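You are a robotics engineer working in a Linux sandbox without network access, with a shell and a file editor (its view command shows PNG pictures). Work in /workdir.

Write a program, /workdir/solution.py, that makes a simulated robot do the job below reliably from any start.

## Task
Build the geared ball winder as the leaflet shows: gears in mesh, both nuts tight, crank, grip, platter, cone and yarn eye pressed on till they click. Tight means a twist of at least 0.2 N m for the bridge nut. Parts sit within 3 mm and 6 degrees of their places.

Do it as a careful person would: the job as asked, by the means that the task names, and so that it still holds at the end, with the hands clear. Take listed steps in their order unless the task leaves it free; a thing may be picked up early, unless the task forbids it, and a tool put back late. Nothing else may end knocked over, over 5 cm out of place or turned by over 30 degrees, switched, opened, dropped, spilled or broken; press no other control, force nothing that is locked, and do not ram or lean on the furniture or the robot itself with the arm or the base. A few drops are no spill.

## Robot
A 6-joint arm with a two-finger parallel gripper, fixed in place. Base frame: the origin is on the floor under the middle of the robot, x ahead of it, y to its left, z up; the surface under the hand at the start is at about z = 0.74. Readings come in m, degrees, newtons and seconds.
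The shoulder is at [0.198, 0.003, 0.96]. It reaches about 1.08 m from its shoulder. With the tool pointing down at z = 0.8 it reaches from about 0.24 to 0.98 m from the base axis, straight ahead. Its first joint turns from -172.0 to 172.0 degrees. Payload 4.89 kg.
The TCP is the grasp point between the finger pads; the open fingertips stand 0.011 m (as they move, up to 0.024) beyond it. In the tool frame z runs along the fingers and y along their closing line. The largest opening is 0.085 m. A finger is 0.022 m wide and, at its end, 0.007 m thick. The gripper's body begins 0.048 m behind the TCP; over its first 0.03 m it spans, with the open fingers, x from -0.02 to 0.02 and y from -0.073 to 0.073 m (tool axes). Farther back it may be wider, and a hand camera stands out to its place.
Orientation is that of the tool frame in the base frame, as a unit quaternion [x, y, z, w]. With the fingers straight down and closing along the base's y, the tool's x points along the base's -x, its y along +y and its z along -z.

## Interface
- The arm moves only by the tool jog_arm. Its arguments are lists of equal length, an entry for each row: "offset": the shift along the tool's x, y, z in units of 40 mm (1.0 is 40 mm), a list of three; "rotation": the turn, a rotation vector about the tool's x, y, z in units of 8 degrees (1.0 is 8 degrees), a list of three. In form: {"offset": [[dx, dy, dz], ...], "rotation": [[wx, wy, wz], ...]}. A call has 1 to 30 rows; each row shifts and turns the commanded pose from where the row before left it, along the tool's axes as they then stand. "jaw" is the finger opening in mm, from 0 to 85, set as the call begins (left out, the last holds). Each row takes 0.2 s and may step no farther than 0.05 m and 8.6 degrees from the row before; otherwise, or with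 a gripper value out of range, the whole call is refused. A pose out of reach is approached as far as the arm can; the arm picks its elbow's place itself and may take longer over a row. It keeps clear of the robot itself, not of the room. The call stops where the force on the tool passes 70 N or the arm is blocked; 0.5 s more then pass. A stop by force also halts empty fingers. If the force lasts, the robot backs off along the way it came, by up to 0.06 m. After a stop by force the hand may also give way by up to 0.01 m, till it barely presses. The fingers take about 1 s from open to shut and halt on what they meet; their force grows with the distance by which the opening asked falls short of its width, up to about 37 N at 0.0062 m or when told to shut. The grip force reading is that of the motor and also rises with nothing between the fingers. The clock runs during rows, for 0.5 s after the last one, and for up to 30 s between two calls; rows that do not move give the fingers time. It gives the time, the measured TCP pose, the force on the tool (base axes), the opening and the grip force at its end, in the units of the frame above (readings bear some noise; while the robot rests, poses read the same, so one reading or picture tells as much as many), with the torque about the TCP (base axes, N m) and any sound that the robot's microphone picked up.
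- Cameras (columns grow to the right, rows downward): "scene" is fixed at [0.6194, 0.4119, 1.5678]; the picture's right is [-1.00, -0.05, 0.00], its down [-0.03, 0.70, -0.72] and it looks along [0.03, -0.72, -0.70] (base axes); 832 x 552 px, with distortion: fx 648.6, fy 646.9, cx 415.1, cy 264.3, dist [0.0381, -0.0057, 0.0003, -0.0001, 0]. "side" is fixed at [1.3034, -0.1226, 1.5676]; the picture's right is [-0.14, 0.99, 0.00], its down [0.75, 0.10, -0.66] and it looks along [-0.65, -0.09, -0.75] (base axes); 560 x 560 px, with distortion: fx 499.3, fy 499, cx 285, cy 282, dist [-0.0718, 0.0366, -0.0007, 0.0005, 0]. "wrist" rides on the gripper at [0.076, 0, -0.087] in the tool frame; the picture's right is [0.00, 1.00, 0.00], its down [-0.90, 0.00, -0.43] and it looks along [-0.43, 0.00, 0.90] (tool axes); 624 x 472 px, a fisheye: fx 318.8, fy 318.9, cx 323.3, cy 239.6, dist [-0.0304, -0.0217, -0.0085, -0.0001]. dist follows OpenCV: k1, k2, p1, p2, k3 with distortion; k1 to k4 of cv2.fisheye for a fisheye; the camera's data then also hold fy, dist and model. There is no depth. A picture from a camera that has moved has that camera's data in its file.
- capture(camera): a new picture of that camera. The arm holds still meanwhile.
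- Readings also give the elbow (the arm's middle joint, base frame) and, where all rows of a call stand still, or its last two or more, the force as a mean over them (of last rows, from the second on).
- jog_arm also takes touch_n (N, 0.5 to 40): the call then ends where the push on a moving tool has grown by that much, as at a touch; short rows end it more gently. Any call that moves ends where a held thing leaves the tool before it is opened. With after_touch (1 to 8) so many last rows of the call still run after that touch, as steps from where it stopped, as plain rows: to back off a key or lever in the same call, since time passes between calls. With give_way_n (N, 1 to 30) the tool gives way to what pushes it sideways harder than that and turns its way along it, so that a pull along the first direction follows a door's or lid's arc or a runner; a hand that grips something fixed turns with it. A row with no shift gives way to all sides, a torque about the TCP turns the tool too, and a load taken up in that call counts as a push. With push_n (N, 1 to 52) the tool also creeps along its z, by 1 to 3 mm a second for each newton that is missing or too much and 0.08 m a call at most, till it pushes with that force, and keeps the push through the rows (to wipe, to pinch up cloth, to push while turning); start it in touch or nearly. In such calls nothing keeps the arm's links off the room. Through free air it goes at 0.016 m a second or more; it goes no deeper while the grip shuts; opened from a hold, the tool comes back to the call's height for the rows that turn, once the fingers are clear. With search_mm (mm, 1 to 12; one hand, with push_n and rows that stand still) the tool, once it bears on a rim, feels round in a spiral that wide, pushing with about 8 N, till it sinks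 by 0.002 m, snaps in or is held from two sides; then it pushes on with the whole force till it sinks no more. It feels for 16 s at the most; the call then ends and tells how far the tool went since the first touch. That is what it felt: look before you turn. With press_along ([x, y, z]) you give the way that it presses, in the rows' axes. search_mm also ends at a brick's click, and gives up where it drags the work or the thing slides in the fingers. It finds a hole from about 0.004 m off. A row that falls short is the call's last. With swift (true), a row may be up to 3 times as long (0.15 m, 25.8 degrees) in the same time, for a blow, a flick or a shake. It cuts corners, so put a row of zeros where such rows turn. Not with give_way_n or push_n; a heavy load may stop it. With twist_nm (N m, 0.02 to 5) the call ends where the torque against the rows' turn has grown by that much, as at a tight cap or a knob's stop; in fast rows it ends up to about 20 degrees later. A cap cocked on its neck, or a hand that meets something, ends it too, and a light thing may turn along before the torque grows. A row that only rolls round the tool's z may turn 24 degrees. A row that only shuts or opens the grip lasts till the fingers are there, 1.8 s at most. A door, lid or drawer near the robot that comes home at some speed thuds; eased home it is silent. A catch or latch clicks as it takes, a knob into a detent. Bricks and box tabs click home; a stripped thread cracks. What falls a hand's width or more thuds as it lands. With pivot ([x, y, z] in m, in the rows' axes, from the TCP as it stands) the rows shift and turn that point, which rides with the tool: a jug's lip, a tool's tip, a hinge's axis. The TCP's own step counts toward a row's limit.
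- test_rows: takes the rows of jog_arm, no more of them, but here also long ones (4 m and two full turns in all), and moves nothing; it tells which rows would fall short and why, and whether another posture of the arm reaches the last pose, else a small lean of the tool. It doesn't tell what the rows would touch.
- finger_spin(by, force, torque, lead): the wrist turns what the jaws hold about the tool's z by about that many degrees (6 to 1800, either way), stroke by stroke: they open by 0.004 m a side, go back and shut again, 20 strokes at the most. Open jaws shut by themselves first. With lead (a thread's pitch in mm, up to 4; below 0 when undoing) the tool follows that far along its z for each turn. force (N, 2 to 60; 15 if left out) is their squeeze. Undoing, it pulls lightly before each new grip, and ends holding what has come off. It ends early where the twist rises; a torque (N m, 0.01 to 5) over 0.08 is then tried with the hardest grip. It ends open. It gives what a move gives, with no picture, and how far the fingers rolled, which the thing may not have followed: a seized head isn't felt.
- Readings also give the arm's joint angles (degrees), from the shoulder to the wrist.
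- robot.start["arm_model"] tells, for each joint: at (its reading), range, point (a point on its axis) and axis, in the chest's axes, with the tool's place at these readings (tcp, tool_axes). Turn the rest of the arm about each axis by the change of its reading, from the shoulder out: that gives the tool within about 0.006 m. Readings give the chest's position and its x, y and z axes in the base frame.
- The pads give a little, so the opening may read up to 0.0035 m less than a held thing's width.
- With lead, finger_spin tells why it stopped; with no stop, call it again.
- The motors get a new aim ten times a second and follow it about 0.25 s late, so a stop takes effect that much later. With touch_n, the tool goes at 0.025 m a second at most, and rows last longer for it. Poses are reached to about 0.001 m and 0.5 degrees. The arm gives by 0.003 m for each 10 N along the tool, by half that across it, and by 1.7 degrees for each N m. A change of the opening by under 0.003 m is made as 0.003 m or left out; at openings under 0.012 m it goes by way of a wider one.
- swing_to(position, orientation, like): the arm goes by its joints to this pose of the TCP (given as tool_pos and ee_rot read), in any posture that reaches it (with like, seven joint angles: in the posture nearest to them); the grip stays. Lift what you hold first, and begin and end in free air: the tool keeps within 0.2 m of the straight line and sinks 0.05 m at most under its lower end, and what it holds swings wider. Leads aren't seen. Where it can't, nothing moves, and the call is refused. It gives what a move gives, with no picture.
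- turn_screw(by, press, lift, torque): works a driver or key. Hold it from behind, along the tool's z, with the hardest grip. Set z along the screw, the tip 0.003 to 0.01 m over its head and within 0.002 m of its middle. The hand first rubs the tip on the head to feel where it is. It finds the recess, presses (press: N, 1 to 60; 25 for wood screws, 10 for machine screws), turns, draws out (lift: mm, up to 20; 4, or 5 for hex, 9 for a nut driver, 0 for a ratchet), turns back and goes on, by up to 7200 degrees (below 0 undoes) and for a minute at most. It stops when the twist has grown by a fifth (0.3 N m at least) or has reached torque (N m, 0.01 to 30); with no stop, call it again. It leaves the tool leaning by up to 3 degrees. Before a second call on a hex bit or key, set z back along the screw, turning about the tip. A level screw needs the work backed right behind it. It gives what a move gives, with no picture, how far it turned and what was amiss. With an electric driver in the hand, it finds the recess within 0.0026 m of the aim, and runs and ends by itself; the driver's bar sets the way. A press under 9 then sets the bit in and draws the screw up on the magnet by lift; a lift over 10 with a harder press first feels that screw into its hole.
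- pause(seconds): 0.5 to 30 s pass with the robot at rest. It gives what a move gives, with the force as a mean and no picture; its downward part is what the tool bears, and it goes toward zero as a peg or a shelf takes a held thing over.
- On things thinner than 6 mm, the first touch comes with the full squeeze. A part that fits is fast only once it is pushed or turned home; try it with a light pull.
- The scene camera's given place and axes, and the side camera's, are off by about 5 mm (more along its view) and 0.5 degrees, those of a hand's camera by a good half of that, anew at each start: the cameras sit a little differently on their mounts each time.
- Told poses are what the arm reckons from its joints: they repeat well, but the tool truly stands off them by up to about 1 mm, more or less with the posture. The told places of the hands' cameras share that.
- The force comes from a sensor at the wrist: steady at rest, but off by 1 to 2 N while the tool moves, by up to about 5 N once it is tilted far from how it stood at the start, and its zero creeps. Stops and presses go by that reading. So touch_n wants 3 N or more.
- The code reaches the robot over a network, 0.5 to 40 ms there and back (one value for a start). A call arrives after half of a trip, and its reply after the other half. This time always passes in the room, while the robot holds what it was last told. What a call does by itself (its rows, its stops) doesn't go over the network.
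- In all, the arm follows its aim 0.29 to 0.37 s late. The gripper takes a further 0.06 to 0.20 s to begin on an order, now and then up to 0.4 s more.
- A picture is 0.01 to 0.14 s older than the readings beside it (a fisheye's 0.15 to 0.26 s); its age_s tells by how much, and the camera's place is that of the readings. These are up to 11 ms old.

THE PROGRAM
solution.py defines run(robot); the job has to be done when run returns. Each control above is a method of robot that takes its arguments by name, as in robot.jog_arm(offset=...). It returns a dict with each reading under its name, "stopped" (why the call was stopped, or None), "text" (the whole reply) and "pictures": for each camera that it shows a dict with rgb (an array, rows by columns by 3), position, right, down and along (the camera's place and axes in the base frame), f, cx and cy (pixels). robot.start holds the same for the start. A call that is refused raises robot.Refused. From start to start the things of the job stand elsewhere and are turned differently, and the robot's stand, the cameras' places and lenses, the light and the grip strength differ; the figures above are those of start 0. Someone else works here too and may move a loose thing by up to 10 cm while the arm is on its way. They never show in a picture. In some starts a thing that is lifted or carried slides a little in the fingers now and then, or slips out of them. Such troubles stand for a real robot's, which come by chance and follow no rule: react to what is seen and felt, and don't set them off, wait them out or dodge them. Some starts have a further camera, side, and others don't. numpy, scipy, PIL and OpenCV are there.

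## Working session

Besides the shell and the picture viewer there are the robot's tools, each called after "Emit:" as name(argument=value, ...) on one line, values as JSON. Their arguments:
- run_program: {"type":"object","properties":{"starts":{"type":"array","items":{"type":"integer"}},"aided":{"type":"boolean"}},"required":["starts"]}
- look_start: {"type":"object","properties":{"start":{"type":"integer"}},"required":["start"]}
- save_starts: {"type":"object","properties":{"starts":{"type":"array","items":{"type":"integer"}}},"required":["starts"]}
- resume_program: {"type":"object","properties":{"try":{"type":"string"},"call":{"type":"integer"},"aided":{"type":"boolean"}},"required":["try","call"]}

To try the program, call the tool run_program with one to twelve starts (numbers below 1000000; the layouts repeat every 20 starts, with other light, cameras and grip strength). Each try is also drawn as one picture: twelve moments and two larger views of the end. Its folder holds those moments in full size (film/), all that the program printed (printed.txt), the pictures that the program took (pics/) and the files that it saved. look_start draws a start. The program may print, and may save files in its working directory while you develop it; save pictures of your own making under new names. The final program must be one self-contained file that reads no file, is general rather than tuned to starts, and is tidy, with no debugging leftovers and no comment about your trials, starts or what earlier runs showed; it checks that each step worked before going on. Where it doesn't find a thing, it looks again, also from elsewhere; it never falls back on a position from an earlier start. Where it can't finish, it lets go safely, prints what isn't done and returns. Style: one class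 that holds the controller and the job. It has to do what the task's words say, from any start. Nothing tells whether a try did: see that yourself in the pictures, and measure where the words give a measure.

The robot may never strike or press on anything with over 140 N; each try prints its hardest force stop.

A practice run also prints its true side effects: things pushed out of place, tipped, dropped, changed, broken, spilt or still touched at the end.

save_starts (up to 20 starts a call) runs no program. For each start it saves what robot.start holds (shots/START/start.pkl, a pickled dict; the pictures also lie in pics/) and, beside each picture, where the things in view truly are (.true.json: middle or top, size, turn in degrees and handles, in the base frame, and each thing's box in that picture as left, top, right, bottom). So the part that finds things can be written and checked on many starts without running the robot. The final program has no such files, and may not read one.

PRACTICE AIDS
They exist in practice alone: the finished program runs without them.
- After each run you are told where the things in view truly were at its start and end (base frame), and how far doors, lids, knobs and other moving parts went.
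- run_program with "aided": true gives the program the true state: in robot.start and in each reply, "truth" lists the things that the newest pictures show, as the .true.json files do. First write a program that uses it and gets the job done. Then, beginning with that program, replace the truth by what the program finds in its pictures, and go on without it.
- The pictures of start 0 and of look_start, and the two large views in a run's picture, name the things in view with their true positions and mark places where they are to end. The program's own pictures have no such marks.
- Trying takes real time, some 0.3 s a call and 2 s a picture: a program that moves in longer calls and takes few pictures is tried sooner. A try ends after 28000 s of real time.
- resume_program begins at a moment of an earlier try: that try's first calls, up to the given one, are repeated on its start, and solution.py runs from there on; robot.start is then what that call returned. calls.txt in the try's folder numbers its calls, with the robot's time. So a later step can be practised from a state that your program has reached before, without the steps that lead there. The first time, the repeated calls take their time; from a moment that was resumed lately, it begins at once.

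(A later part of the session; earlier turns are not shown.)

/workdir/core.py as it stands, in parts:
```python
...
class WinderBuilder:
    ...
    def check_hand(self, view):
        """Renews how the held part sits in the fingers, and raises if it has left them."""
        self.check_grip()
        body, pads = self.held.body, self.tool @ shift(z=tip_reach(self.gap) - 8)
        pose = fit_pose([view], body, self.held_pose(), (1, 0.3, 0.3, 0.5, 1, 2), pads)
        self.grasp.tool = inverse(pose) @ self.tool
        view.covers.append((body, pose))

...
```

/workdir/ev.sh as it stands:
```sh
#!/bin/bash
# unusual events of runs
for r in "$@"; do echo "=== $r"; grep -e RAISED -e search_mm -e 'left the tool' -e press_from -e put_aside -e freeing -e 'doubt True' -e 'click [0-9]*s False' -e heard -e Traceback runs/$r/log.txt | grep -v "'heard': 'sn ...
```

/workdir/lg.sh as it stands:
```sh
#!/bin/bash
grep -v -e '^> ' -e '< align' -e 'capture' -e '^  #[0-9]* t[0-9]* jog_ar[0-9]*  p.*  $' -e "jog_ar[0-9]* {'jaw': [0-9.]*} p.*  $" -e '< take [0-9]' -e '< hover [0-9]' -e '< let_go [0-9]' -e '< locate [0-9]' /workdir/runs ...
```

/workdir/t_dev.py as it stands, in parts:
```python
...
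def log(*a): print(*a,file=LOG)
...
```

Emit:
run_program(starts=[12,13,15,16,17,18,20,28], aided=true)

```text
start 12: the program ran to its end; ended at 1029 s after 507 calls; force stops 0; side effects: none; picture: runs/022_start12/film.png
truly, at the start (base frame, m): large gear middle [0.88, -0.201, 0.766], turned -135.0 degrees; middle gear middle [0.72, -0.083, 0.754], turned 18.0 degrees; small gear middle [0.817, -0.077, 0.766], turned -29.0 degrees; gear bridge middle [0.958, -0.074, 0.76], turned -135.0 degrees; bridge spacer middle [0.577, -0.182, 0.755], turned -17.0 degrees; bridge spacer middle [0.841, -0.3, 0.755], turned 145.0 degrees; guide pillar middle [0.442, -0.647, 0.792], turned -135.0 degrees; bridge nut middle [0.645, -0.203, 0.756], turned -78.0 degrees; bridge nut middle [0.525, -0.278, 0.756], turned 122.0 degrees; winder crank middle [0.473, -0.432, 0.761], turned -135.0 degrees; crank grip middle [0.358, -0.532, 0.76], turned -124.0 degrees; cone platter middle [0.516, -0.571, 0.758], turned -87.0 degrees; winding cone middle [0.408, -0.415, 0.769], turned 24.0 degrees; yarn eye middle [0.438, -0.506, 0.756], turned 84.0 degrees
truly, at the end (base frame, m): large gear middle [0.722, -0.275, 0.789], turned -148.0 degrees; middle gear middle [0.672, -0.325, 0.777], turned 57.0 degrees; small gear middle [0.642, -0.355, 0.789], turned -47.0 degrees; gear bridge middle [0.672, -0.325, 0.787], turned -135.0 degrees; bridge spacer middle [0.633, -0.285, 0.776], turned -34.0 degrees; bridge spacer middle [0.712, -0.365, 0.776], turned 129.0 degrees; guide pillar middle [0.568, -0.353, 0.795], turned -107.0 degrees; bridge nut middle [0.712, -0.364, 0.799], turned -107.0 degrees; bridge nut middle [0.633, -0.285, 0.799], turned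 103.0 degrees; winder crank middle [0.738, -0.259, 0.81], turned -134.0 degrees; crank grip middle [0.758, -0.238, 0.827], turned 169.0 degrees; cone platter middle [0.642, -0.355, 0.808], turned -73.0 degrees; winding cone middle [0.64, -0.357, 0.846], turned -134.0 degrees; yarn eye middle [0.568, -0.353, 0.845], turned 46.0 degrees; ball winder base middle [0.679, -0.318, 0.777], turned -135.0 degrees; ball winder kit board middle [0.647, -0.286, 0.753], turned -135.0 degrees
built

start 13: the program ran to its end; ended at 1058 s after 500 calls; force stops 0; side effects: none; picture: runs/022_start13/film.png
truly, at the start (base frame, m): large gear middle [0.774, -0.307, 0.766], turned -135.0 degrees; middle gear middle [0.627, -0.206, 0.754], turned -100.0 degrees; small gear middle [0.733, -0.087, 0.766], turned -77.0 degrees; gear bridge middle [0.852, -0.18, 0.76], turned -135.0 degrees; bridge spacer middle [0.497, -0.306, 0.755], turned -143.0 degrees; bridge spacer middle [0.529, -0.27, 0.755], turned -127.0 degrees; guide pillar middle [0.336, -0.753, 0.792], turned -135.0 degrees; bridge nut middle [0.474, -0.346, 0.756], turned 138.0 degrees; bridge nut middle [0.403, -0.41, 0.756], turned -135.0 degrees; winder crank middle [0.377, -0.548, 0.761], turned 38.0 degrees; crank grip middle [0.236, -0.618, 0.76], turned -121.0 degrees; cone platter middle [0.422, -0.697, 0.758], turned 29.0 degrees; winding cone middle [0.3, -0.526, 0.769], turned -18.0 degrees; yarn eye middle [0.444, -0.605, 0.756], turned -41.0 degrees
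truly, at the end (base frame, m): large gear middle [0.615, -0.382, 0.789], turned -147.0 degrees; middle gear middle [0.566, -0.431, 0.777], turned -56.0 degrees; small gear middle [0.536, -0.462, 0.789], turned -105.0 degrees; gear bridge middle [0.566, -0.432, 0.787], turned -135.0 degrees; bridge spacer middle [0.606, -0.47, 0.776], turned -152.0 degrees; bridge spacer middle [0.526, -0.392, 0.776], turned -125.0 degrees; guide pillar middle [0.462, -0.459, 0.795], turned -119.0 degrees; bridge nut middle [0.606, -0.471, 0.799], turned 102.0 degrees; bridge nut middle [0.526, -0.391, 0.799], turned -168.0 degrees; winder crank middle [0.632, -0.366, 0.81], turned -136.0 degrees; crank grip middle [0.653, -0.346, 0.827], turned 168.0 degrees; cone platter middle [0.536, -0.462, 0.808], turned 47.0 degrees; winding cone middle [0.534, -0.464, 0.846], turned -135.0 degrees; yarn eye middle [0.462, -0.459, 0.845], turned 45.0 degrees; ball winder base middle [0.573, -0.424, 0.777], turned -135.0 degrees; ball winder kit board middle [0.541, -0.392, 0.753], turned -135.0 degrees
built

start 15: the program ran to its end; ended at 1006 s after 477 calls; force stops 0; side effects: none; picture: runs/022_start15/film.png
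truly, at the start (base frame, m): large gear middle [0.845, -0.095, 0.766], turned -135.0 degrees; middle gear middle [0.699, 0.012, 0.754], turned -132.0 degrees; small gear middle [0.919, -0.055, 0.766], turned -46.0 degrees; gear bridge middle [0.923, 0.032, 0.76], turned -135.0 degrees; bridge spacer middle [0.731, -0.272, 0.755], turned -99.0 degrees; bridge spacer middle [0.717, -0.075, 0.755], turned 7.0 degrees; guide pillar middle [0.407, -0.541, 0.792], turned -135.0 degrees; bridge nut middle [0.554, -0.13, 0.756], turned -56.0 degrees; bridge nut middle [0.602, -0.056, 0.756], turned 104.0 degrees; winder crank middle [0.292, -0.348, 0.761], turned 69.0 degrees; crank grip middle [0.383, -0.448, 0.76], turned -167.0 degrees; cone platter middle [0.487, -0.505, 0.758], turned -150.0 degrees; winding cone middle [0.44, -0.354, 0.77], turned 130.0 degrees; yarn eye middle [0.328, -0.273, 0.756], turned -13.0 degrees; ball winder base middle [0.644, -0.212, 0.777], turned -135.0 degrees; ball winder kit board middle [0.612, -0.18, 0.753], turned -135.0 degrees
truly, at the end (base frame, m): large gear middle [0.686, -0.17, 0.789], turned -147.0 degrees; middle gear middle [0.637, -0.219, 0.777], turned -101.0 degrees; small gear middle [0.607, -0.249, 0.789], turned -75.0 degrees; gear bridge middle [0.637, -0.219, 0.787], turned -135.0 degrees; bridge spacer middle [0.676, -0.258, 0.776], turned -96.0 degrees; bridge spacer middle [0.596, -0.179, 0.776], turned -47.0 degrees; guide pillar middle [0.533, -0.247, 0.795], turned -109.0 degrees; bridge nut middle [0.597, -0.179, 0.799], turned -75.0 degrees; bridge nut middle [0.676, -0.258, 0.799], turned 71.0 degrees; winder crank middle [0.703, -0.153, 0.81], turned -137.0 degrees; crank grip middle [0.724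, -0.134, 0.827], turned 164.0 degrees; cone platter middle [0.607, -0.249, 0.808], turned -120.0 degrees; winding cone middle [0.605, -0.251, 0.846], turned -135.0 degrees; yarn eye middle [0.533, -0.247, 0.845], turned 45.0 degrees; ball winder base middle [0.644, -0.212, 0.777], turned -135.0 degrees; ball winder kit board middle [0.612, -0.18, 0.753], turned -135.0 degrees
built

start 16: the program ran to its end; ended at 1063 s after 500 calls; force stops 0; side effects: none; picture: runs/022_start16/film.png
truly, at the start (base frame, m): large gear middle [0.845, -0.166, 0.766], turned -135.0 degrees; middle gear middle [0.746, -0.102, 0.754], turned -135.0 degrees; small gear middle [0.806, -0.069, 0.766], turned 137.0 degrees; gear bridge middle [0.923, -0.039, 0.76], turned -135.0 degrees; bridge spacer middle [0.791, -0.283, 0.755], turned 129.0 degrees; bridge spacer middle [0.426, -0.261, 0.755], turned 114.0 degrees; guide pillar middle [0.407, -0.611, 0.792], turned -135.0 degrees; bridge nut middle [0.603, -0.116, 0.756], turned -57.0 degrees; bridge nut middle [0.655, -0.09, 0.756], turned -101.0 degrees; winder crank middle [0.328, -0.402, 0.761], turned -132.0 degrees; crank grip middle [0.274, -0.489, 0.76], turned -97.0 degrees; cone platter middle [0.391, -0.487, 0.758], turned 125.0 degrees; winding cone middle [0.34, -0.603, 0.767], turned 113.0 degrees; yarn eye middle [0.403, -0.366, 0.756], turned -160.0 degrees; ball winder kit board middle [0.612, -0.251, 0.753], turned -135.0 degrees; ball winder base middle [0.644, -0.283, 0.777], turned -135.0 degrees
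truly, at the end (base frame, m): large gear middle [0.687, -0.24, 0.789], turned -146.0 degrees; middle gear middle [0.639, -0.29, 0.777], turned -100.0 degrees; small gear middle [0.609, -0.321, 0.789], turned 105.0 degrees; gear bridge middle [0.639, -0.29, 0.787], turned -133.0 degrees; bridge spacer middle [0.68, -0.329, 0.776], turned 117.0 degrees; bridge spacer middle [0.599, -0.25, 0.776], turned 132.0 degrees; guide pillar middle [0.535, -0.32, 0.795], turned -105.0 degrees; bridge nut middle [0.599, -0.251, 0.799], turned -76.0 degrees; bridge nut middle [0.679, -0.328, 0.799], turned -139.0 degrees; winder crank middle [0.704, -0.223, 0.81], turned -134.0 degrees; crank grip middle [0.723, -0.202, 0.827], turned 174.0 degrees; cone platter middle [0.609, -0.321, 0.808], turned 144.0 degrees; winding cone middle [0.607, -0.323, 0.846], turned -134.0 degrees; yarn eye middle [0.535, -0.32, 0.845], turned -133.0 degrees; ball winder base middle [0.646, -0.283, 0.777], turned -134.0 degrees; ball winder kit board middle [0.612, -0.251, 0.753], turned -135.0 degrees
built

start 17: the program ran to its end; ended at 1035 s after 519 calls; force stops 0; side effects: none; picture: runs/022_start17/film.png
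truly, at the start (base frame, m): large gear middle [0.801, -0.182, 0.766], turned 33.0 degrees; middle gear middle [0.711, -0.138, 0.754], turned -135.0 degrees; small gear middle [0.757, -0.058, 0.766], turned 172.0 degrees; gear bridge middle [0.887, -0.074, 0.76], turned -135.0 degrees; bridge spacer middle [0.518, -0.271, 0.755], turned 134.0 degrees; bridge spacer middle [0.646, -0.431, 0.755], turned -114.0 degrees; guide pillar middle [0.371, -0.647, 0.792], turned -135.0 degrees; bridge nut middle [0.651, -0.114, 0.756], turned -174.0 degrees; bridge nut middle [0.439, -0.304, 0.756], turned -135.0 degrees; winder crank middle [0.403, -0.546, 0.761], turned 165.0 degrees; crank grip middle [0.328, -0.433, 0.76], turned 167.0 degrees; cone platter middle [0.499, -0.512, 0.758], turned -135.0 degrees; winding cone middle [0.447, -0.682, 0.765], turned 23.0 degrees; yarn eye middle [0.282, -0.455, 0.756], turned -154.0 degrees
truly, at the end (base frame, m): large gear middle [0.651, -0.276, 0.789], turned 21.0 degrees; middle gear middle [0.601, -0.325, 0.777], turned -102.0 degrees; small gear middle [0.572, -0.355, 0.789], turned 135.0 degrees; gear bridge middle [0.601, -0.325, 0.787], turned -135.0 degrees; bridge spacer middle [0.641, -0.364, 0.776], turned 126.0 degrees; bridge spacer middle [0.562, -0.285, 0.776], turned -113.0 degrees; guide pillar middle [0.497, -0.352, 0.795], turned -118.0 degrees; bridge nut middle [0.562, -0.285, 0.799], turned 159.0 degrees; bridge nut middle [0.641, -0.364, 0.799], turned -137.0 degrees; winder crank middle [0.667, -0.259, 0.81], turned -135.0 degrees; crank grip middle [0.688, -0.239, 0.827], turned 162.0 degrees; cone platter middle [0.572, -0.355, 0.808], turned -121.0 degrees; winding cone middle [0.57, -0.357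, 0.846], turned -135.0 degrees; yarn eye middle [0.497, -0.352, 0.845], turned 45.0 degrees; ball winder base middle [0.608, -0.318, 0.777], turned -135.0 degrees; ball winder kit board middle [0.576, -0.286, 0.753], turned -135.0 degrees
built

start 18: the program ran to its end; ended at 1065 s after 521 calls; force stops 0; side effects: none; picture: runs/022_start18/film.png
truly, at the start (base frame, m): large gear middle [0.739, -0.272, 0.766], turned -135.0 degrees; middle gear middle [0.63, -0.201, 0.754], turned -147.0 degrees; small gear middle [0.757, -0.051, 0.766], turned -118.0 degrees; gear bridge middle [0.817, -0.145, 0.76], turned -135.0 degrees; bridge spacer middle [0.542, -0.174, 0.755], turned -28.0 degrees; bridge spacer middle [0.535, -0.219, 0.755], turned 78.0 degrees; guide pillar middle [0.301, -0.718, 0.792], turned -135.0 degrees; bridge nut middle [0.687, -0.392, 0.756], turned 36.0 degrees; bridge nut middle [0.424, -0.263, 0.756], turned -68.0 degrees; winder crank middle [0.279, -0.493, 0.761], turned 49.0 degrees; crank grip middle [0.183, -0.564, 0.76], turned -105.0 degrees; cone platter middle [0.37, -0.607, 0.758], turned -16.0 degrees; winding cone middle [0.236, -0.584, 0.769], turned -80.0 degrees; yarn eye middle [0.238, -0.733, 0.748], turned 39.0 degrees; ball winder kit board middle [0.506, -0.357, 0.753], turned -135.0 degrees; ball winder base middle [0.538, -0.389, 0.777], turned -135.0 degrees
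truly, at the end (base frame, m): large gear middle [0.58, -0.347, 0.789], turned -146.0 degrees; middle gear middle [0.53, -0.396, 0.777], turned -102.0 degrees; small gear middle [0.5, -0.426, 0.789], turned -165.0 degrees; gear bridge middle [0.532, -0.396, 0.787], turned -135.0 degrees; bridge spacer middle [0.491, -0.356, 0.776], turned -43.0 degrees; bridge spacer middle [0.57, -0.434, 0.776], turned 83.0 degrees; guide pillar middle [0.427, -0.423, 0.795], turned -119.0 degrees; bridge nut middle [0.491, -0.356, 0.799], turned -28.0 degrees; bridge nut middle [0.57, -0.435, 0.799], turned -105.0 degrees; winder crank middle [0.596, -0.33, 0.81], turned -134.0 degrees; crank grip middle [0.616, -0.309, 0.827], turned 167.0 degrees; cone platter middle [0.5, -0.426, 0.808], turned 1.0 degrees; winding cone middle [0.498, -0.428, 0.846], turned -134.0 degrees; yarn eye middle [0.238, -0.733, 0.748], turned 39.0 degrees; cream napkin middle [0.273, -0.897, 0.762], its own corners [[0.38, -0.905, 0.741], [0.266, -0.963, 0.741], [0.202, -0.99, 0.741], [0.29, -0.837, 0.785]], 24% lying open
e} is not fitted: {trouble}")
RuntimeError: the eye is not fitted: there is no room to take the eye

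start 20: the program ran to its end; ended at 1097 s after 530 calls; force stops 0; side effects: none; picture: runs/022_start20/film.png
truly, at the start (base frame, m): large gear middle [0.892, -0.159, 0.766], turned -42.0 degrees; middle gear middle [0.781, -0.138, 0.754], turned -135.0 degrees; small gear middle [0.841, -0.012, 0.766], turned -158.0 degrees; gear bridge middle [0.958, -0.074, 0.76], turned -135.0 degrees; bridge spacer middle [0.718, -0.12, 0.755], turned 67.0 degrees; bridge spacer middle [0.622, -0.213, 0.755], turned 172.0 degrees; guide pillar middle [0.442, -0.647, 0.792], turned -135.0 degrees; bridge nut middle [0.535, -0.231, 0.756], turned 94.0 degrees; bridge nut middle [0.809, -0.212, 0.756], turned 42.0 degrees; winder crank middle [0.397, -0.616, 0.761], turned 24.0 degrees; crank grip middle [0.45, -0.523, 0.76], turned 41.0 degrees; cone platter middle [0.537, -0.596, 0.758], turned 121.0 degrees; winding cone middle [0.242, -0.705, 0.759], turned 40.0 degrees; yarn eye middle [0.409, -0.403, 0.756], turned -113.0 degrees; ball winder kit board middle [0.647, -0.286, 0.753], turned -135.0 degrees; ball winder base middle [0.679, -0.318, 0.777], turned -135.0 degrees
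truly, at the end (base frame, m): large gear middle [0.721, -0.276, 0.789], turned -51.0 degrees; middle gear middle [0.672, -0.325, 0.777], turned -101.0 degrees; small gear middle [0.642, -0.355, 0.789], turned 164.0 degrees; gear bridge middle [0.672, -0.326, 0.787], turned -135.0 degrees; bridge spacer middle [0.712, -0.365, 0.776], turned 37.0 degrees; bridge spacer middle [0.633, -0.285, 0.776], turned 157.0 degrees; guide pillar middle [0.567, -0.352, 0.795], turned -106.0 degrees; bridge nut middle [0.711, -0.365, 0.799], turned 73.0 degrees; bridge nut middle [0.632, -0.285, 0.799], turned 13.0 degrees; winder crank middle [0.737, -0.258, 0.81], turned -133.0 degrees; crank grip middle [0.756, -0.237, 0.827], turned 143.0 degrees; cone platter middle [0.642, -0.355, 0.808], turned 136.0 degrees; winding cone middle [0.64, -0.357, 0.846], turned -137.0 degrees; yarn eye middle [0.567, -0.352, 0.845], turned 45.0 degrees; ball winder base middle [0.679, -0.318, 0.777], turned -135.0 degrees; ball winder kit board middle [0.647, -0.286, 0.753], turned -135.0 degrees
built

start 28: the program ran to its end; ended at 998 s after 483 calls; force stops 0; side effects: none; picture: runs/022_start28/film.png
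truly, at the start (base frame, m): large gear middle [0.916, -0.237, 0.766], turned -135.0 degrees; middle gear middle [0.811, -0.148, 0.754], turned -173.0 degrees; small gear middle [0.853, -0.021, 0.766], turned 110.0 degrees; gear bridge middle [0.993, -0.11, 0.76], turned -135.0 degrees; bridge spacer middle [0.641, -0.258, 0.755], turned 132.0 degrees; bridge spacer middle [0.618, -0.233, 0.755], turned -118.0 degrees; guide pillar middle [0.477, -0.682, 0.792], turned -135.0 degrees; bridge nut middle [0.605, -0.314, 0.756], turned -130.0 degrees; bridge nut middle [0.549, -0.321, 0.756], turned 118.0 degrees; winder crank middle [0.518, -0.472, 0.761], turned 94.0 degrees; crank grip middle [0.408, -0.42, 0.76], turned 149.0 degrees; cone platter middle [0.535, -0.602, 0.758], turned -59.0 degrees; winding cone middle [0.408, -0.737, 0.759], turned -59.0 degrees; yarn eye middle [0.354, -0.549, 0.756], turned 66.0 degrees
truly, at the end (base frame, m): large gear middle [0.757, -0.311, 0.789], turned -135.0 degrees; middle gear middle [0.707, -0.36, 0.777], turned -146.0 degrees; small gear middle [0.677, -0.391, 0.789], turned 74.0 degrees; gear bridge middle [0.707, -0.36, 0.787], turned -135.0 degrees; bridge spacer middle [0.668, -0.321, 0.776], turned 117.0 degrees; bridge spacer middle [0.746, -0.4, 0.776], turned -135.0 degrees; guide pillar middle [0.604, -0.388, 0.795], turned -111.0 degrees; bridge nut middle [0.668, -0.321, 0.799], turned -134.0 degrees; bridge nut middle [0.747, -0.4, 0.799], turned 116.0 degrees; winder crank middle [0.774, -0.295, 0.81], turned -136.0 degrees; crank grip middle [0.794, -0.275, 0.827], turned -167.0 degrees; cone platter middle [0.677, -0.391, 0.808], turned -44.0 degrees; winding cone middle [0.675, -0.393, 0.846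], turned -136.0 degrees; yarn eye middle [0.604, -0.388, 0.845], turned 45.0 degrees; ball winder base middle [0.714, -0.354, 0.777], turned -135.0 degrees; ball winder kit board middle [0.682, -0.322, 0.753], turned -135.0 degrees
built
```

```bash
cd /workdir; N=6 W=140 ./ev.sh 022_start{12,13,15,16,17,18,20,28}; grep -e "< confirm" runs/022_start18/log.txt | tail -1; grep -n "< align" runs/022_start16/log.txt | awk '{print $1,$4,$5,$6,$7,$8}' | awk 'NR==1||NR%4==0' | tr '\n' ';'
```

```text
=== 022_start12
< close_on RAISED RuntimeError('the large gear is not where it was') ['0.03']
> freeing crank
< freeing 2s w17 o33 lean 0 cost 5.0 [ 119.54 -137.41  -21.07] tilt0.0 yaw-89.8 
=== 022_start13
< close_on RAISED RuntimeError('the crank is not where it was') ['0.00']
> freeing crank
< freeing 2s w30 o46 lean 0 cost 5.5 [ 121.53 -138.63  -19.95] tilt4.1 yaw-95.6 
  #290 t765 jog_ar7 {'push_n': 9, , 'search_mm': 3} p[-61.6   0.8  56.1] F[1.2 2.  7.5] g30.1 stopped in row 7: it sank and bears again, or 
=== 022_start15
  #100 t160 jog_ar7 {'push_n': 9, , 'search_mm': 3} p[51.8 -0.9 41.8] F[-0.9  1.3  4.8] g21.3 stopped in row 7: it sank and bears again, or 
=== 022_start16
  #173 t263 jog_ar7 {'push_n': 9, , 'search_mm': 3} p[ 9.4 30.5 38.3] F[-0.2  0.8  5.9] g54.0 stopped in row 7: it sank and bears again, or 
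  #176 t282 jog_ar7 {'push_n': 9, , 'search_mm': 3} p[ 6.8 31.3 35.8] F[-1.3  0.1  6. ] g54.3  {'the tool went since the first touch': [0.00
  #197 t314 jog_ar7 {'push_n': 9, , 'search_mm': 3} p[ 9.2 55.8 58.3] F[-0.6  0.9  7.7] g27.3 stopped in row 7: it sank and bears again, or 
> freeing cone
< freeing 2s w46 o62 lean 0 cost 5.0 [313.21  34.49   1.85] tilt83.2 yaw5.6 
=== 022_start17
> freeing cone
< freeing 2s w46 o62 lean 0 cost 5.0 [305.09 -39.66  12.98] tilt100.2 yaw158.0 
< close_on RAISED RuntimeError('the pillar was not caught well') ['0.52']
< close_on RAISED RuntimeError('the pillar is not where it was') ['0.27']
=== 022_start18
< close_on RAISED RuntimeError('the large gear is not where it was') ['0.03']
  #227 t475 jog_ar7 {'push_n': 9, , 'search_mm': 3} p[  9.3 -56.7  59.8] F[-1.5  2.   5.5] g25.5 stopped in row 7: it sank and bears again, 
> freeing eye
< freeing 1s None 
> freeing eye
< freeing 2s None 
=== 022_start20
  #118 t187 jog_ar7 {'push_n': 9, , 'search_mm': 3} p[11.7  0.1 25.4] F[-0.   1.4  6.5] g52.0 stopped in row 7: it sank and bears again, or 
> freeing crank
< freeing 1s w17 o33 lean 0 cost 5.0 [196.1   23.05 -20.99] tilt0.0 yaw-80.2 
> freeing cone
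< freeing 1s w46 o62 lean 0 cost 5.0 [ 112.9  -117.62    6.52] tilt104.3 yaw-40.2 
  #461 t1002 jog_ar7 {'push_n': 9, , 'search_mm': 3} p[103.7 -52.9  51.9] F[-0.4 -0.2  5.4] g11.6 stopped in row 7: it sank and bears again,
=== 022_start28
> freeing cone
< freeing 1s w46 o62 lean 0 cost 5.0 [318.38  43.06   6.49] tilt104.3 yaw-134.6 
< confirm 4s True 0.83 [454.43  14.2  -17.54] tilt101.3 yaw174.1 TRUE-belief [ 0.7 -0.3  0.8] tilt102 yaw174 z[0.734, 0.762] 
134:< [ 644.18 -282.86 768.35] -135.02;191:< [ 643.96 -283.31 768.31] -135.01;277:< [ 644.26 -283.05 768.34] -135.06;369:< [ 645.9 -283.1 768.33] -133.93;466:< [ 645.67 -283.38 768.32] -133.85;564:< [ 645.98 -283.39 768.37] -133.87;788:< [ 646.17 -283.15 768.38] -133.85;943:< [ 645.97 -283.69 768.36] -133.91;
```

```bash
cd /workdir && ./lg.sh 021_start19 175 | awk '/#15[0-9] /{f=1} /#19[0-9] /{f=0} /#36[0-9] /{f=1} /#38[5-9] /{f=0} f' | head -50
```

```text
  #154 t234 jog_ar19 {'touch_n': 6} p[ 10.7 -54.5  28.4] F[0.  0.1 1.3] g16.8 TOUCH19  
< insert 3s over -0.5 [  9.9  -55.25  -0.45] tilt0.3 yaw119.7 
< check_seat 1s doubt False off [0.3 0.2 0.4] turned 0.6 [ 10.11 -55.76   0.41] tilt0.6 yaw119.2 TRUE-belief [-0.1 -1.6 -0.4] tilt0 yaw128 z[0.769, 0.784] sup 0.74 0.73 0.37 0
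== checkpoint 158 spacer
< fit_part 16s  
< top_grasp 0s 70 
  #163 t247 jog_ar10 {'touch_n': 7} p[-369.5   55.1    9.1] F[ 0.2  0.1 -0.1] g70.0   
< close_on 6s  sup 0.98
  #165 t251 jog_ar4 {'touch_n': 8} p[-369.3   54.7   28.9] F[ 0.1  0.3 -1.3] g54.0   
< check_hand 0s in_hand [29.09  0.67 22.61] axis[ 0.   -0.01 -1.  ] x90.0 sup 0.96 TRUE-belief [-0.8 -0.6  0.3] tilt0 yaw0 z[0.775, 0.784] 
< hover RAISED RuntimeError('the arm was stopped on its way (stopped in row 6: the held thing left the tool; the commanded pose is now the measured one)') []
< recover 1s  
< spot 10s 0.72 0.70 0.50 0.44 [-285.     23.18  -21.12] tilt0.0 yaw178.2 
< confirm 13s True 0.72 [-285.     23.18  -21.12] tilt0.0 yaw178.2 TRUE-belief [-0.3 -1.2  0.4] tilt0 yaw-2 z[0.748, 0.756] 
< top_grasp 0s 70 
  #177 t276 jog_ar13 {'jaw': 70} p[-283.8   52.    39. ] F[ 0.  -0.1 -0.3] g70.4   4s
  #181 t280 jog_ar10 {'touch_n': 7} p[-283.8   52.1    0.8] F[ 0.2 -0.6  1.1] g70.4   
< close_on 9s  sup 0.98
  #183 t285 jog_ar4 {'touch_n': 8} p[-284.    52.4   20.6] F[ 0.1  0.1 -1.3] g54.0   
< check_hand 0s in_hand [29.31  0.81 22.21] axis[ 0. -0. -1.] x89.7 sup 0.96 TRUE-belief [-0.9 -0.8  1.2] tilt0 yaw-2 z[0.768, 0.776] 
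< check_hand 0s in_hand [28.92  0.76 22.23] axis[-0. -0. -1.] x89.6 sup 0.88 TRUE-belief [-0.5 -0.6  0.9] tilt0 yaw0 z[0.813, 0.821] 
  #365 t854 jog_ar10 {'touch_n': 7} p[459.4  13.5  -1.6] F[0.3 0.4 0.9] g36.8   
< close_on 6s  sup 0.81
  #367 t858 jog_ar5 {'touch_n': 8} p[459.6  13.4  18.3] F[0.  0.2 0.1] g25.6   
< check_hand 0s in_hand [-25.7    1.61   8.56] axis[ 0.97 -0.05  0.22] x177.3 sup 0.76 TRUE-belief [-0.5 -1.4  0.9] tilt104 yaw-51 z[0.753, 0.796] 
< check_hand RAISED RuntimeError('the grip slipped out of the fingers') []
< recover 3s  
< spot 1s 0.87 [317.7  -13.39 -11.59] tilt82.4 yaw74.8 
< confirm 6s True 0.87 [317.7  -13.39 -11.59] tilt82.4 yaw74.8 TRUE-belief [-0.8 -0.3  0.5] tilt83 yaw145 z[0.741, 0.779] 
< righting 2s 42 leans 30 52 cost 7.2 [319.77   0.82 -21.01] tilt0.0 yaw75.0 
  #390 t883 jog_ar10 {'touch_n': 7} p[328.9  16.9   6.6] F[1.  0.  2.2] g42.0   
< close_on 7s  sup 0.94
  #392 t888 jog_ar5 {'touch_n': 8} p[328.4  17.   26.5] F[ 0.4 -0.4  1.7] g25.6   
< check_hand 0s in_hand [19.29  0.72 32.28] axis[-0.8  -0.01 -0.61] x179.7 sup 0.73 TRUE-belief [-0.8 -0.7  0. ] tilt84 yaw146 z[0.761, 0.798] 
< check_hand 0s in_hand [18.66  0.53 31.95] axis[-0.8 -0.  -0.6] x178.8 sup 0.73 TRUE-belief [-0.9  0.5  0.4] tilt2 yaw97 z[0.76, 0.799] 
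  #401 t896 jog_ar7 {'touch_n': 3} p[316.3 -13.2  17.3] F[-0.4  0.9 -0.3] g25.6   
< confirm 5s True 0.90 [319.13  -0.27 -21.01] tilt0.0 yaw75.4 TRUE-belief [-0.9 -1.   0.4] tilt0 yaw94 z[0.748, 0.786] 
< top_grasp 0s 42 
  #417 t914 jog_ar10 {'touch_n': 7} p[319.    0.3  20.2] F[0.8 0.3 1.2] g42.0   
< close_on 5s  sup 0.97
  #419 t918 jog_ar4 {'touch_n': 8} p[318.7   0.1  40.5] F[-0.1 -0.1 -0.3] g24.8   
< check_hand 0s in_hand [-0.02  0.44 41.47] axis[ 0. -0. -1.] x-179.8 sup 0.78 TRUE-belief [-0.7 -0.2  0.6] tilt1 yaw92 z[0.768, 0.806] 
< check_hand 0s in_hand [-1.7   0.51 41.2 ] axis[-0.    0.01 -1.  ] x180.0 sup 0.67 TRUE-belief [-2.6 -0.9  2.8] tilt2 yaw136 z[0.829, 0.869] 
  #426 t928 jog_ar10 {'touch_n': 6} p[-110.3   -1.4   90.1] F[0.5 0.2 0.9] g24.8 TOUCH7  
  #427 t936 jog_ar7 {'push_n': 9, 'press_along': [0.0, -0.0, 1.0], 'search_mm': 3} p[-112.6   -3.3   78.7] F[2.  1.2 8. ] g24.8 stopped in row 7: it sank and bears again, or i
  #429 t938 jog_ar2 {'touch_n': 6} p[-112.2   -3.1   78.8] F[0.  0.3 4.5] g24.8   
< insert 16s over -0.1 [-113.18   -1.53   37.65] tilt1.0 yaw119.9 
  #430 t940 jog_ar7 {'push_n': 12, 'press_along': [0.0, 0.01, 1.0]} p[-112.6   -2.8   78. ] F[-1.4  0.7 10.6] g24.8   
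  #431 t942 jog_ar7 {'push_n': 19, 'press_along': [0.0, 0.01, 1.0]} p[-112.5   -2.6   76.8] F[-3.3  1.4 17.5] g24.8  {'heard': 'snap'} 4s
< press_till_click 8s True 
```

```bash
cd /workdir && cat > sl.py <<'E'
"""slides: changes of the true in-hand place between checks"""
import sys,re,glob,numpy as np
np.set_printoptions(precision=1,suppress=True)
V=lambda s:np.array([float(x) for x in s.split()])
for f in sorted(sum((glob.glob(f'/workdir/runs/{p}/log.txt') for p in sys.argv[1:]),[])):
    part=None; first=None; n=0
    for L in open(f):
        if L.startswith('  #'): n=L.split()[0]
        if L.startswith('> take'): part=L[7:].strip(); first=None
        if 'left the tool' in L or 'slipped' in L and 'check_hand' in L: print(f.split('/')[-2],n,part,'SLIP')
        m=re.search(r'< check_hand.*in_hand \[(.*?)\] axis\[(.*?)\] x(\S+) (?:sup|agree) (\S+) TRUE-belief \[(.*?)\] tilt(\S+)',L)
        if m:
            cur=(V(m[1]),V(m[2]),float(m[3]),float(m[4]),V(m[5]),m[6])
            if first is None: first=cur
            d=cur[0]-first[0]; a=np.degrees(np.linalg.norm(cur[1]-first[1]))
            if np.linalg.norm(d)>1.0 or a>2 or np.linalg.norm(cur[4]-(-.5,-.5,.5))>2.4 or cur[3]<0.5 and 'sup' in L: print(f.split('/')[-2],n,part,'fit moved',d,f'{a:.1f}deg sup {first[3]} {cur[3]} true-belief',first[4],cur[4],'tilt',cur[5])
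E
python3 sl.py '02[012]_*'
```

```text
020_start10 #113 middle gear fit moved [-0.9 -0.8  0.2] 0.0deg sup 0.87 0.77 true-belief [-0.1 -0.7  0.9] [-1.  -0.8  0.5] tilt 0
020_start10 #204 nut fit moved [0. 0. 0.] 0.0deg sup 0.3 0.3 true-belief [-0.4 -0.1  0.1] [-0.4 -0.1  0.1] tilt 0
020_start10 #229 platter fit moved [-1.   0.1  0.5] 0.6deg sup 0.79 0.78 true-belief [-1.1 -0.2  0.6] [-1.6 -0.9  0.9] tilt 0
020_start10 #278 cone fit moved [0.8 0.6 0. ] 0.0deg sup 0.91 0.92 true-belief [-1.2 -0.9  0.7] [-0.5 -1.1  0.4] tilt 102
020_start10 #313 cone fit moved [ 0.2 -0.4 -0.3] 0.8deg sup 0.69 0.54 true-belief [-1.3 -0.2 -0.5] [ 2.4 -0.2  1.5] tilt 1
020_start10 #341 cone fit moved [-1.4 -1.5  0.1] 0.6deg sup 0.82 0.74 true-belief [-1.1 -0.8  1.3] [-1.4 -0.7  0.7] tilt 0
020_start10 #344 cone fit moved [-1.4 -1.6  0.4] 0.6deg sup 0.82 0.76 true-belief [-1.1 -0.8  1.3] [-1.2 -0.5  1.3] tilt 0
020_start10 #379 grip fit moved [0.8 1.1 0. ] 1.1deg sup 0.77 0.5 true-belief [-1.  -0.1  0.7] [-0.4 -0.5 -0. ] tilt 2
020_start10 #461 eye fit moved [0.7 0.1 0.2] 2.9deg sup 0.74 0.57 true-belief [-1.2 -0.5  0.2] [-0.2 -0.7  0. ] tilt 18
020_start14 #251 crank fit moved [ 0.7 -0.1 -0. ] 0.0deg sup 0.68 0.7 true-belief [ 1.1 -0.1 -0.3] [ 1.4  1.5 -0.1] tilt 0
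020_start14 #332 cone fit moved [-1.2  1.   0.2] 0.0deg sup 0.88 0.88 true-belief [0.1 0.7 0.7] [ 0.8  0.9 -0. ] tilt 0
020_start14 #421 pillar fit moved [ 0.2 -0.6  0.1] 0.6deg sup 0.77 0.76 true-belief [-0.2  1.5  1.3] [-1.9  1.8  2.3] tilt 0
020_start14 #451 eye fit moved [-1.  -0.7  0. ] 0.0deg sup 0.75 0.78 true-belief [0.8 0.9 0.5] [-0.2  1.6  0.4] tilt 19
020_start3 #160 spacer fit moved [-0.5 -0.3  0.1] 0.0deg sup 0.66 0.69 true-belief [-0.6  0.7  1. ] [0.1 1.9 1. ] tilt 0
020_start3 #262 crank fit moved [ 1.7 -0.7  0.1] 0.0deg sup 0.73 0.74 true-belief [ 0.1 -0.2  0.6] [0.8 1.4 0.4] tilt 0
020_start3 #265 crank fit moved [ 1.8 -0.8  0.1] 0.0deg sup 0.73 0.76 true-belief [ 0.1 -0.2  0.6] [1.2 2.3 0.6] tilt 1
020_start3 #324 cone fit moved [-1.7 -1.2  0.2] 0.0deg sup 0.92 0.85 true-belief [0.  1.4 0.9] [0.1 1.5 0.4] tilt 0
020_start3 #351 cone fit moved [-0.8  2.1  0.1] 0.0deg sup 0.89 0.91 true-belief [0.4 0.7 0.6] [0.7 1.7 0.6] tilt 1
020_start3 #354 cone fit moved [-1.4  1.6  0. ] 0.0deg sup 0.89 0.92 true-belief [0.4 0.7 0.6] [0.2 1.1 0.6] tilt 1
020_start3 #734 eye fit moved [0. 0. 0.] 0.0deg sup 0.8 0.8 true-belief [0.7 1.6 0.3] [0.7 1.6 0.3] tilt 108
020_start3 #739 eye fit moved [-1.2  0.6  0.2] 0.6deg sup 0.8 0.78 true-belief [0.7 1.6 0.3] [0.2 0.8 0.6] tilt 19
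020_start5 #259 crank fit moved [0. 0. 0.] 0.0deg sup 0.49 0.49 true-belief [-1.2  1.1  0.4] [-1.2  1.1  0.4] tilt 0
020_start5 #263 crank fit moved [-1.  -0.7 -0. ] 0.6deg sup 0.49 0.65 true-belief [-1.2  1.1  0.4] [-1.   0.5  0.7] tilt 3
020_start5 #296 cone fit moved [ 0.7 -0.2  0.1] 1.3deg sup 0.77 0.43 true-belief [-1.4 -0.5 -0.5] [-0.4 -1.2  2.9] tilt 1
020_start5 #320 cone fit moved [2.2 0.3 0.3] 0.0deg sup 0.84 0.86 true-belief [-0.9  0.2  0.4] [-1.2 -0.2  1.1] tilt 0
020_start5 #323 cone fit moved [2.  0.6 0.4] 0.0deg sup 0.84 0.87 true-belief [-0.9  0.2  0.4] [-1.1 -0.5  0.2] tilt 1
021_start19 #168 bridge SLIP
021_start19 #168 bridge SLIP
021_start19 #273 crank fit moved [-2.1  0.3 -0.2] 2.3deg sup 0.63 0.76 true-belief [-1.  -1.6  0.7] [ 0.3 -0.5  0. ] tilt 1
021_start19 #372 grip SLIP
021_start19 #374 grip SLIP
021_start19 #424 grip fit moved [-1.7  0.1 -0.3] 0.6deg sup 0.78 0.67 true-belief [-0.7 -0.2  0.6] [-2.6 -0.9  2.8] tilt 2
021_start5 #276 crank fit moved [0. 0. 0.] 0.0deg sup 0.49 0.49 true-belief [-1.4  1.1  0.3] [-1.4  1.1  0.3] tilt 0
021_start5 #313 cone fit moved [-0.7  0.8  0.1] 1.6deg sup 0.85 0.64 true-belief [-1.4 -0.5  0.1] [-1.9  0.1  1.5] tilt 0
021_start5 #337 cone fit moved [2.1 0.3 0.4] 0.0deg sup 0.84 0.84 true-belief [-2.2 -0.3  0.1] [-1.6 -0.2  1. ] tilt 0
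021_start5 #340 cone fit moved [2.2 0.4 0.3] 0.6deg sup 0.84 0.85 true-belief [-2.2 -0.3  0.1] [-1.1 -0.6  1.4] tilt 0
021_start5 #461 pillar fit moved [0. 0. 0.] 0.0deg sup 0.52 0.52 true-belief [-1.4  0.5  2.7] [-1.4  0.5  2.7] tilt 0
021_start5 #464 pillar fit moved [-1.1  0.3  0. ] 1.3deg sup 0.52 0.49 true-belief [-1.4  0.5  2.7] [-1.5  0.2  3. ] tilt 1
021_start5 #496 eye fit moved [-0.9  0.6  0.1] 1.8deg sup 0.7 0.77 true-belief [-1.6 -0.7  0.7] [-1.5  1.1  0.6] tilt 19
021_start7 #251 crank fit moved [0. 0. 0.] 0.0deg sup 0.54 0.54 true-belief [-0.1  2.2  1.7] [-0.1  2.2  1.7] tilt 0
021_start7 #254 crank fit moved [-1.3 -0.  -0.3] 0.6deg sup 0.54 0.52 true-belief [-0.1  2.2  1.7] [-2.1  2.8  1.5] tilt 4
021_start7 #276 crank fit moved [1.1 0.1 0.2] 0.6deg sup 0.61 0.56 true-belief [-0.8  0.5  0.2] [-0.4  0.7  0.2] tilt 1
021_start7 #335 cone fit moved [2.1 0.7 0.1] 0.0deg sup 0.87 0.89 true-belief [-0.9  0.2 -0.1] [-0.3 -0.2  0.3] tilt 0
021_start7 #418 pillar fit moved [0. 0. 0.] 0.0deg sup 0.68 0.68 true-belief [-0.8  1.2  2.6] [-0.8  1.2  2.6] tilt 0
021_start7 #421 pillar fit moved [-0.3 -0.4 -0.1] 0.8deg sup 0.68 0.71 true-belief [-0.8  1.2  2.6] [-1.6  1.2  2.5] tilt 1
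021_start7 #445 eye fit moved [-1.   0.8  0. ] 1.4deg sup 0.78 0.81 true-belief [-0.5  0.   0.4] [-0.5  0.3 -0. ] tilt 109
021_start9 #227 nut fit moved [-1.   0.1  0. ] 2.4deg sup 0.61 0.79 true-belief [-0.5 -1.   0.5] [-0.9 -1.1  0.1] tilt 2
021_start9 #298 cone fit moved [-1.3  0.2 -0.4] 0.0deg sup 0.85 0.81 true-belief [-1.2 -0.5 -0.2] [-0.7 -0.6 -0.4] tilt 91
021_start9 #438 pillar fit moved [0. 0. 0.] 0.0deg sup 0.76 0.76 true-belief [-2.1  1.4  2.4] [-2.1  1.4  2.4] tilt 0
021_start9 #441 pillar fit moved [-0.3 -0.   0.2] 0.0deg sup 0.76 0.79 true-belief [-2.1  1.4  2.4] [-1.7  0.4  2.5] tilt 1
022_start12 #141 spacer fit moved [0. 0. 0.] 0.0deg sup 0.45 0.45 true-belief [-0.7 -0.6  0.7] [-0.7 -0.6  0.7] tilt 0
022_start12 #264 crank fit moved [-0.3  1.  -0.6] 1.3deg sup 0.63 0.57 true-belief [-0.8 -0.9  0.2] [-0.4 -0.9 -0.1] tilt 1
022_start12 #286 crank fit moved [ 0.4 -0.1 -0. ] 2.3deg sup 0.62 0.51 true-belief [-2.  -0.3  1. ] [-0.6 -0.7  0.3] tilt 2
022_start12 #351 cone fit moved [ 1.9 -0.3  0.1] 0.0deg sup 0.83 0.88 true-belief [-1.5 -0.8  1.2] [-0.8 -1.   0.5] tilt 0
022_start12 #354 cone fit moved [ 1.8 -0.3  0.2] 0.0deg sup 0.83 0.88 true-belief [-1.5 -0.8  1.2] [-1.2 -0.3  0.6] tilt 0
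022_start12 #437 pillar fit moved [0. 0. 0.] 0.0deg sup 0.41 0.41 true-belief [-1.   0.2  2.1] [-1.   0.2  2.1] tilt 0
022_start12 #440 pillar fit moved [-0.7 -0.2  0. ] 0.8deg sup 0.41 0.48 true-belief [-1.   0.2  2.1] [-1.2 -0.4  2.7] tilt 1
022_start12 #470 eye fit moved [0.5 0.6 0.3] 2.1deg sup 0.76 0.73 true-belief [-0.5 -1.   0.7] [-1.6 -1.1  0.7] tilt 18
022_start13 #265 crank fit moved [ 1.4  0.  -0.3] 0.8deg sup 0.64 0.64 true-belief [-0.7 -2.2  1.8] [-0.7  0.5  0.9] tilt 6
022_start13 #287 crank fit moved [ 1.3 -0.3 -0.3] 1.8deg sup 0.57 0.58 true-belief [ 0.1 -0.4  0.2] [-0.6 -1.  -0.4] tilt 0
022_start13 #347 cone fit moved [ 0.8 -1.5  0.2] 0.0deg sup 0.87 0.87 true-belief [-0.5 -0.5  0.3] [-0.1 -1.   0.8] tilt 0
022_start15 #94 small gear fit moved [0. 0. 0.] 0.0deg sup 0.72 0.72 true-belief [ 1.3 -0.4 -1.4] [ 1.3 -0.4 -1.4] tilt 0
022_start15 #97 small gear fit moved [-0.  -0.5  0.1] 0.6deg sup 0.72 0.74 true-belief [ 1.3 -0.4 -1.4] [ 1.1 -1.  -1.8] tilt 0
022_start15 #154 spacer fit moved [ 1.3 -0.2  0.1] 1.3deg sup 0.61 0.61 true-belief [ 0.2 -1.3  1.9] [ 0.7 -0.2  1.6] tilt 4
022_start15 #190 nut fit moved [0.6 0.1 0. ] 0.6deg sup 0.74 0.68 true-belief [ 1.1 -1.  -0.5] [ 1.5 -0.4 -0.9] tilt 1
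022_start15 #262 crank fit moved [-0.3  1.  -0.1] 0.6deg sup 0.75 0.59 true-belief [ 0.4 -1.1 -0.4] [ 0.7 -0.1 -0.5] tilt 0
022_start15 #296 cone fit moved [-0.2 -1.3 -0.4] 0.6deg sup 0.9 0.79 true-belief [ 1.2 -0.1 -1.1] [-0.2  0.8 -0.4] tilt 1
022_start15 #323 cone fit moved [-1.3 -1.6  0.1] 0.0deg sup 0.87 0.88 true-belief [ 0.8 -0.6 -0.5] [ 1.1  0.2 -0.5] tilt 0
022_start15 #358 grip fit moved [ 0.4 -1.8  0.1] 2.3deg sup 0.71 0.79 true-belief [ 0.6 -0.1 -1.1] [0.3 0.6 0.2] tilt 2
022_start15 #410 pillar fit moved [0.8 0.7 0.1] 0.8deg sup 0.72 0.61 true-belief [ 1.2 -0.6 -0.3] [0.2 0.1 0. ] tilt 0
022_start16 #98 small gear fit moved [-1.5  0.4  0.1] 0.6deg sup 0.76 0.72 true-belief [-0.3  0.3  0.9] [-0.3  0.7  0.9] tilt 0
022_start16 #116 middle gear fit moved [ 1.  -0.3  0.3] 0.0deg sup 0.85 0.83 true-belief [-0.6  0.7  0.9] [-0.3  1.2  0.8] tilt 0
022_start16 #291 cone fit moved [-0.8 -1.5 -0.1] 0.0deg sup 0.92 0.89 true-belief [-0.6  0.5  0.6] [-0.2  0.2  0.8] tilt 84
022_start16 #316 cone fit moved [0. 0. 0.] 0.0deg sup 0.83 0.83 true-belief [-1.3  1.9  0.1] [-1.3  1.9  0.1] tilt 92
022_start16 #321 cone fit moved [-1.6 -0.4  0. ] 0.6deg sup 0.83 0.75 true-belief [-1.3  1.9  0.1] [-0.9  0.5  0.9] tilt 0
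022_start16 #345 cone fit moved [-0.9  2.2  0.1] 0.0deg sup 0.85 0.88 true-belief [-0.2  1.1  1.1] [-0.6  0.5  1.2] tilt 1
022_start16 #348 cone fit moved [-0.9  2.4  0.2] 0.0deg sup 0.85 0.88 true-belief [-0.2  1.1  1.1] [-0.5  0.7  1.4] tilt 1
022_start16 #382 grip fit moved [-0.6  1.   0.4] 1.4deg sup 0.73 0.7 true-belief [-0.5  0.   0.1] [-0.4 -0.3  0. ] tilt 4
022_start16 #431 pillar fit moved [0. 0. 0.] 0.0deg sup 0.74 0.74 true-belief [-0.7  1.7  2.5] [-0.7  1.7  2.5] tilt 0
022_start16 #434 pillar fit moved [-0.1 -0.4  0.1] 0.0deg sup 0.74 0.73 true-belief [-0.7  1.7  2.5] [-1.5  2.1  2.7] tilt 1
022_start16 #465 eye fit moved [-1.1 -0.7 -0.5] 1.9deg sup 0.59 0.69 true-belief [-1.2  1.4  1.1] [ 0.3 -0.2  2.3] tilt 19
022_start17 #170 bridge fit moved [ 0.2 -0.2  0.1] 0.0deg sup 0.98 0.85 true-belief [ 0.3 -0.1  1.6] [1.4 0.5 1.6] tilt 0
022_start17 #254 crank fit moved [ 0.1  0.9 -0.1] 0.0deg sup 0.64 0.7 true-belief [ 1.8 -0.   0.7] [2.  0.9 1. ] tilt 1
022_start17 #338 cone fit moved [0.2 1.5 0.1] 0.0deg sup 0.81 0.79 true-belief [ 0.5 -0.4  1.4] [ 0.8 -0.4  1.4] tilt 0
022_start17 #447 pillar fit moved [0. 0. 0.] 0.0deg sup 0.69 0.69 true-belief [-0.1  0.9  2.5] [-0.1  0.9  2.5] tilt 0
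022_start17 #450 pillar fit moved [-0.3 -0.1  0.1] 0.0deg sup 0.69 0.66 true-belief [-0.1  0.9  2.5] [-1.3  1.1  3.1] tilt 0
022_start17 #482 eye fit moved [ 0.5 -0.2  0.3] 2.1deg sup 0.66 0.67 true-belief [0.2 0.6 0.6] [0.3 0.3 1.1] tilt 17
022_start18 #178 bridge fit moved [0. 0. 0.] 0.0deg sup 0.96 0.96 true-belief [1.6 1.3 1.1] [1.6 1.3 1.1] tilt 0
022_start18 #181 bridge fit moved [-0.3 -0.1  2.5] 4.6deg sup 0.96 0.92 true-belief [1.6 1.3 1.1] [0.5 0.1 1.4] tilt 3
022_start18 #184 bridge fit moved [-0.1 -0.   2.3] 4.6deg sup 0.96 0.89 true-belief [1.6 1.3 1.1] [1.1 0.2 1. ] tilt 0
022_start18 #221 nut fit moved [0. 0. 0.] 0.0deg sup 0.72 0.72 true-belief [ 2.9  0.1 -0.6] [ 2.9  0.1 -0.6] tilt 0
022_start18 #224 nut fit moved [-0.4 -0.1  0.1] 0.6deg sup 0.72 0.74 true-belief [ 2.9  0.1 -0.6] [ 2.  -1.4 -1.6] tilt 1
022_start18 #271 crank fit moved [ 3.6 -0.1  0.4] 2.9deg sup 0.68 0.73 true-belief [-0.1 -0.5  0.6] [1.  0.4 0.8] tilt 4
022_start18 #331 cone fit moved [-0.5  1.1  0.1] 0.0deg sup 0.9 0.88 true-belief [ 0.5 -0.8  1.3] [1.  0.3 1.3] tilt 1
022_start18 #364 grip fit moved [-0.9  0.5  0.3] 0.8deg sup 0.82 0.79 true-belief [ 0.8 -0.3  0. ] [ 0.5 -0.3  0.8] tilt 4
022_start18 #389 grip fit moved [ 0.8 -0.7 -0.2] 1.8deg sup 0.8 0.81 true-belief [ 0.1 -0.1  1.1] [0.7 0.7 1.2] tilt 2
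022_start18 #413 pillar fit moved [0. 0. 0.] 0.0deg sup 0.75 0.75 true-belief [0.3 1.2 2.6] [0.3 1.2 2.6] tilt 0
022_start18 #416 pillar fit moved [ 0.1 -0.   0.1] 0.0deg sup 0.75 0.77 true-belief [0.3 1.2 2.6] [-1.1  1.8  2.8] tilt 1
022_start20 #112 middle gear fit moved [0. 0. 0.] 0.0deg sup 0.87 0.87 true-belief [ 0.8 -2.6  1. ] [ 0.8 -2.6  1. ] tilt 0
022_start20 #115 middle gear fit moved [-1.   0.4 -0.1] 0.6deg sup 0.87 0.84 true-belief [ 0.8 -2.6  1. ] [-0.2 -2.3  0.2] tilt 0
022_start20 #209 nut fit moved [0. 0. 0.] 0.0deg sup 0.25 0.25 true-belief [ 0.9 -1.3  0.6] [ 0.9 -1.3  0.6] tilt 0
022_start20 #212 nut fit moved [-0.   1.   0.1] 0.0deg sup 0.25 0.77 true-belief [ 0.9 -1.3  0.6] [-0.  -2.   0.3] tilt 0
022_start20 #256 crank fit moved [1.  0.6 0.1] 0.6deg sup 0.53 0.63 true-belief [-0.5 -1.8 -0.1] [-1.1 -2.4  0.1] tilt 1
022_start20 #278 crank fit moved [-0.7 -0.  -0. ] 0.6deg sup 0.5 0.2 true-belief [-1.  -1.2  0.3] [-0.6  0.5  0.6] tilt 1
022_start20 #305 cone fit moved [1.7 1.8 0.1] 0.0deg sup 0.88 0.87 true-belief [-0.5 -1.2  0.3] [ 0.5 -1.8 -0. ] tilt 104
022_start20 #340 cone fit moved [1.1 0.6 0.2] 0.8deg sup 0.88 0.77 true-belief [ 0.  -1.7 -0.2] [ 0.3 -0.6  0.7] tilt 0
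022_start20 #369 cone fit moved [-2.1  1.2 -0. ] 0.6deg sup 0.91 0.82 true-belief [ 0.4 -1.4  1. ] [ 0.  -1.8  1.2] tilt 0
022_start20 #372 cone fit moved [-2.   1.3  0.1] 0.6deg sup 0.91 0.79 true-belief [ 0.4 -1.4  1. ] [ 0.1 -1.8  1.1] tilt 0
022_start20 #493 eye fit moved [ 0.8 -0.   0.2] 1.1deg sup 0.72 0.48 true-belief [-0.8 -1.9  0.4] [0.4 0.3 0.5] tilt 18
022_start28 #247 crank fit moved [ 0.1  0.5 -0. ] 1.1deg sup 0.69 0.63 true-belief [ 1.  -0.7 -0.1] [ 1.5  1.2 -0.2] tilt 1
022_start28 #274 cone fit moved [ 1.7 -0.6  0.1] 0.0deg sup 0.94 0.89 true-belief [1.5 0.4 0.2] [ 1.1 -0.1  0.2] tilt 104
022_start28 #306 cone fit moved [ 1.1 -0.6  0.3] 0.6deg sup 0.92 0.81 true-belief [ 1.3 -0.3 -0.5] [ 0.5 -0.4 -0. ] tilt 0
022_start28 #448 eye fit moved [-0.8 -0.7 -0. ] 0.8deg sup 0.72 0.81 true-belief [ 1.2 -0.6  0.2] [0.  0.9 0.3] tilt 18
```

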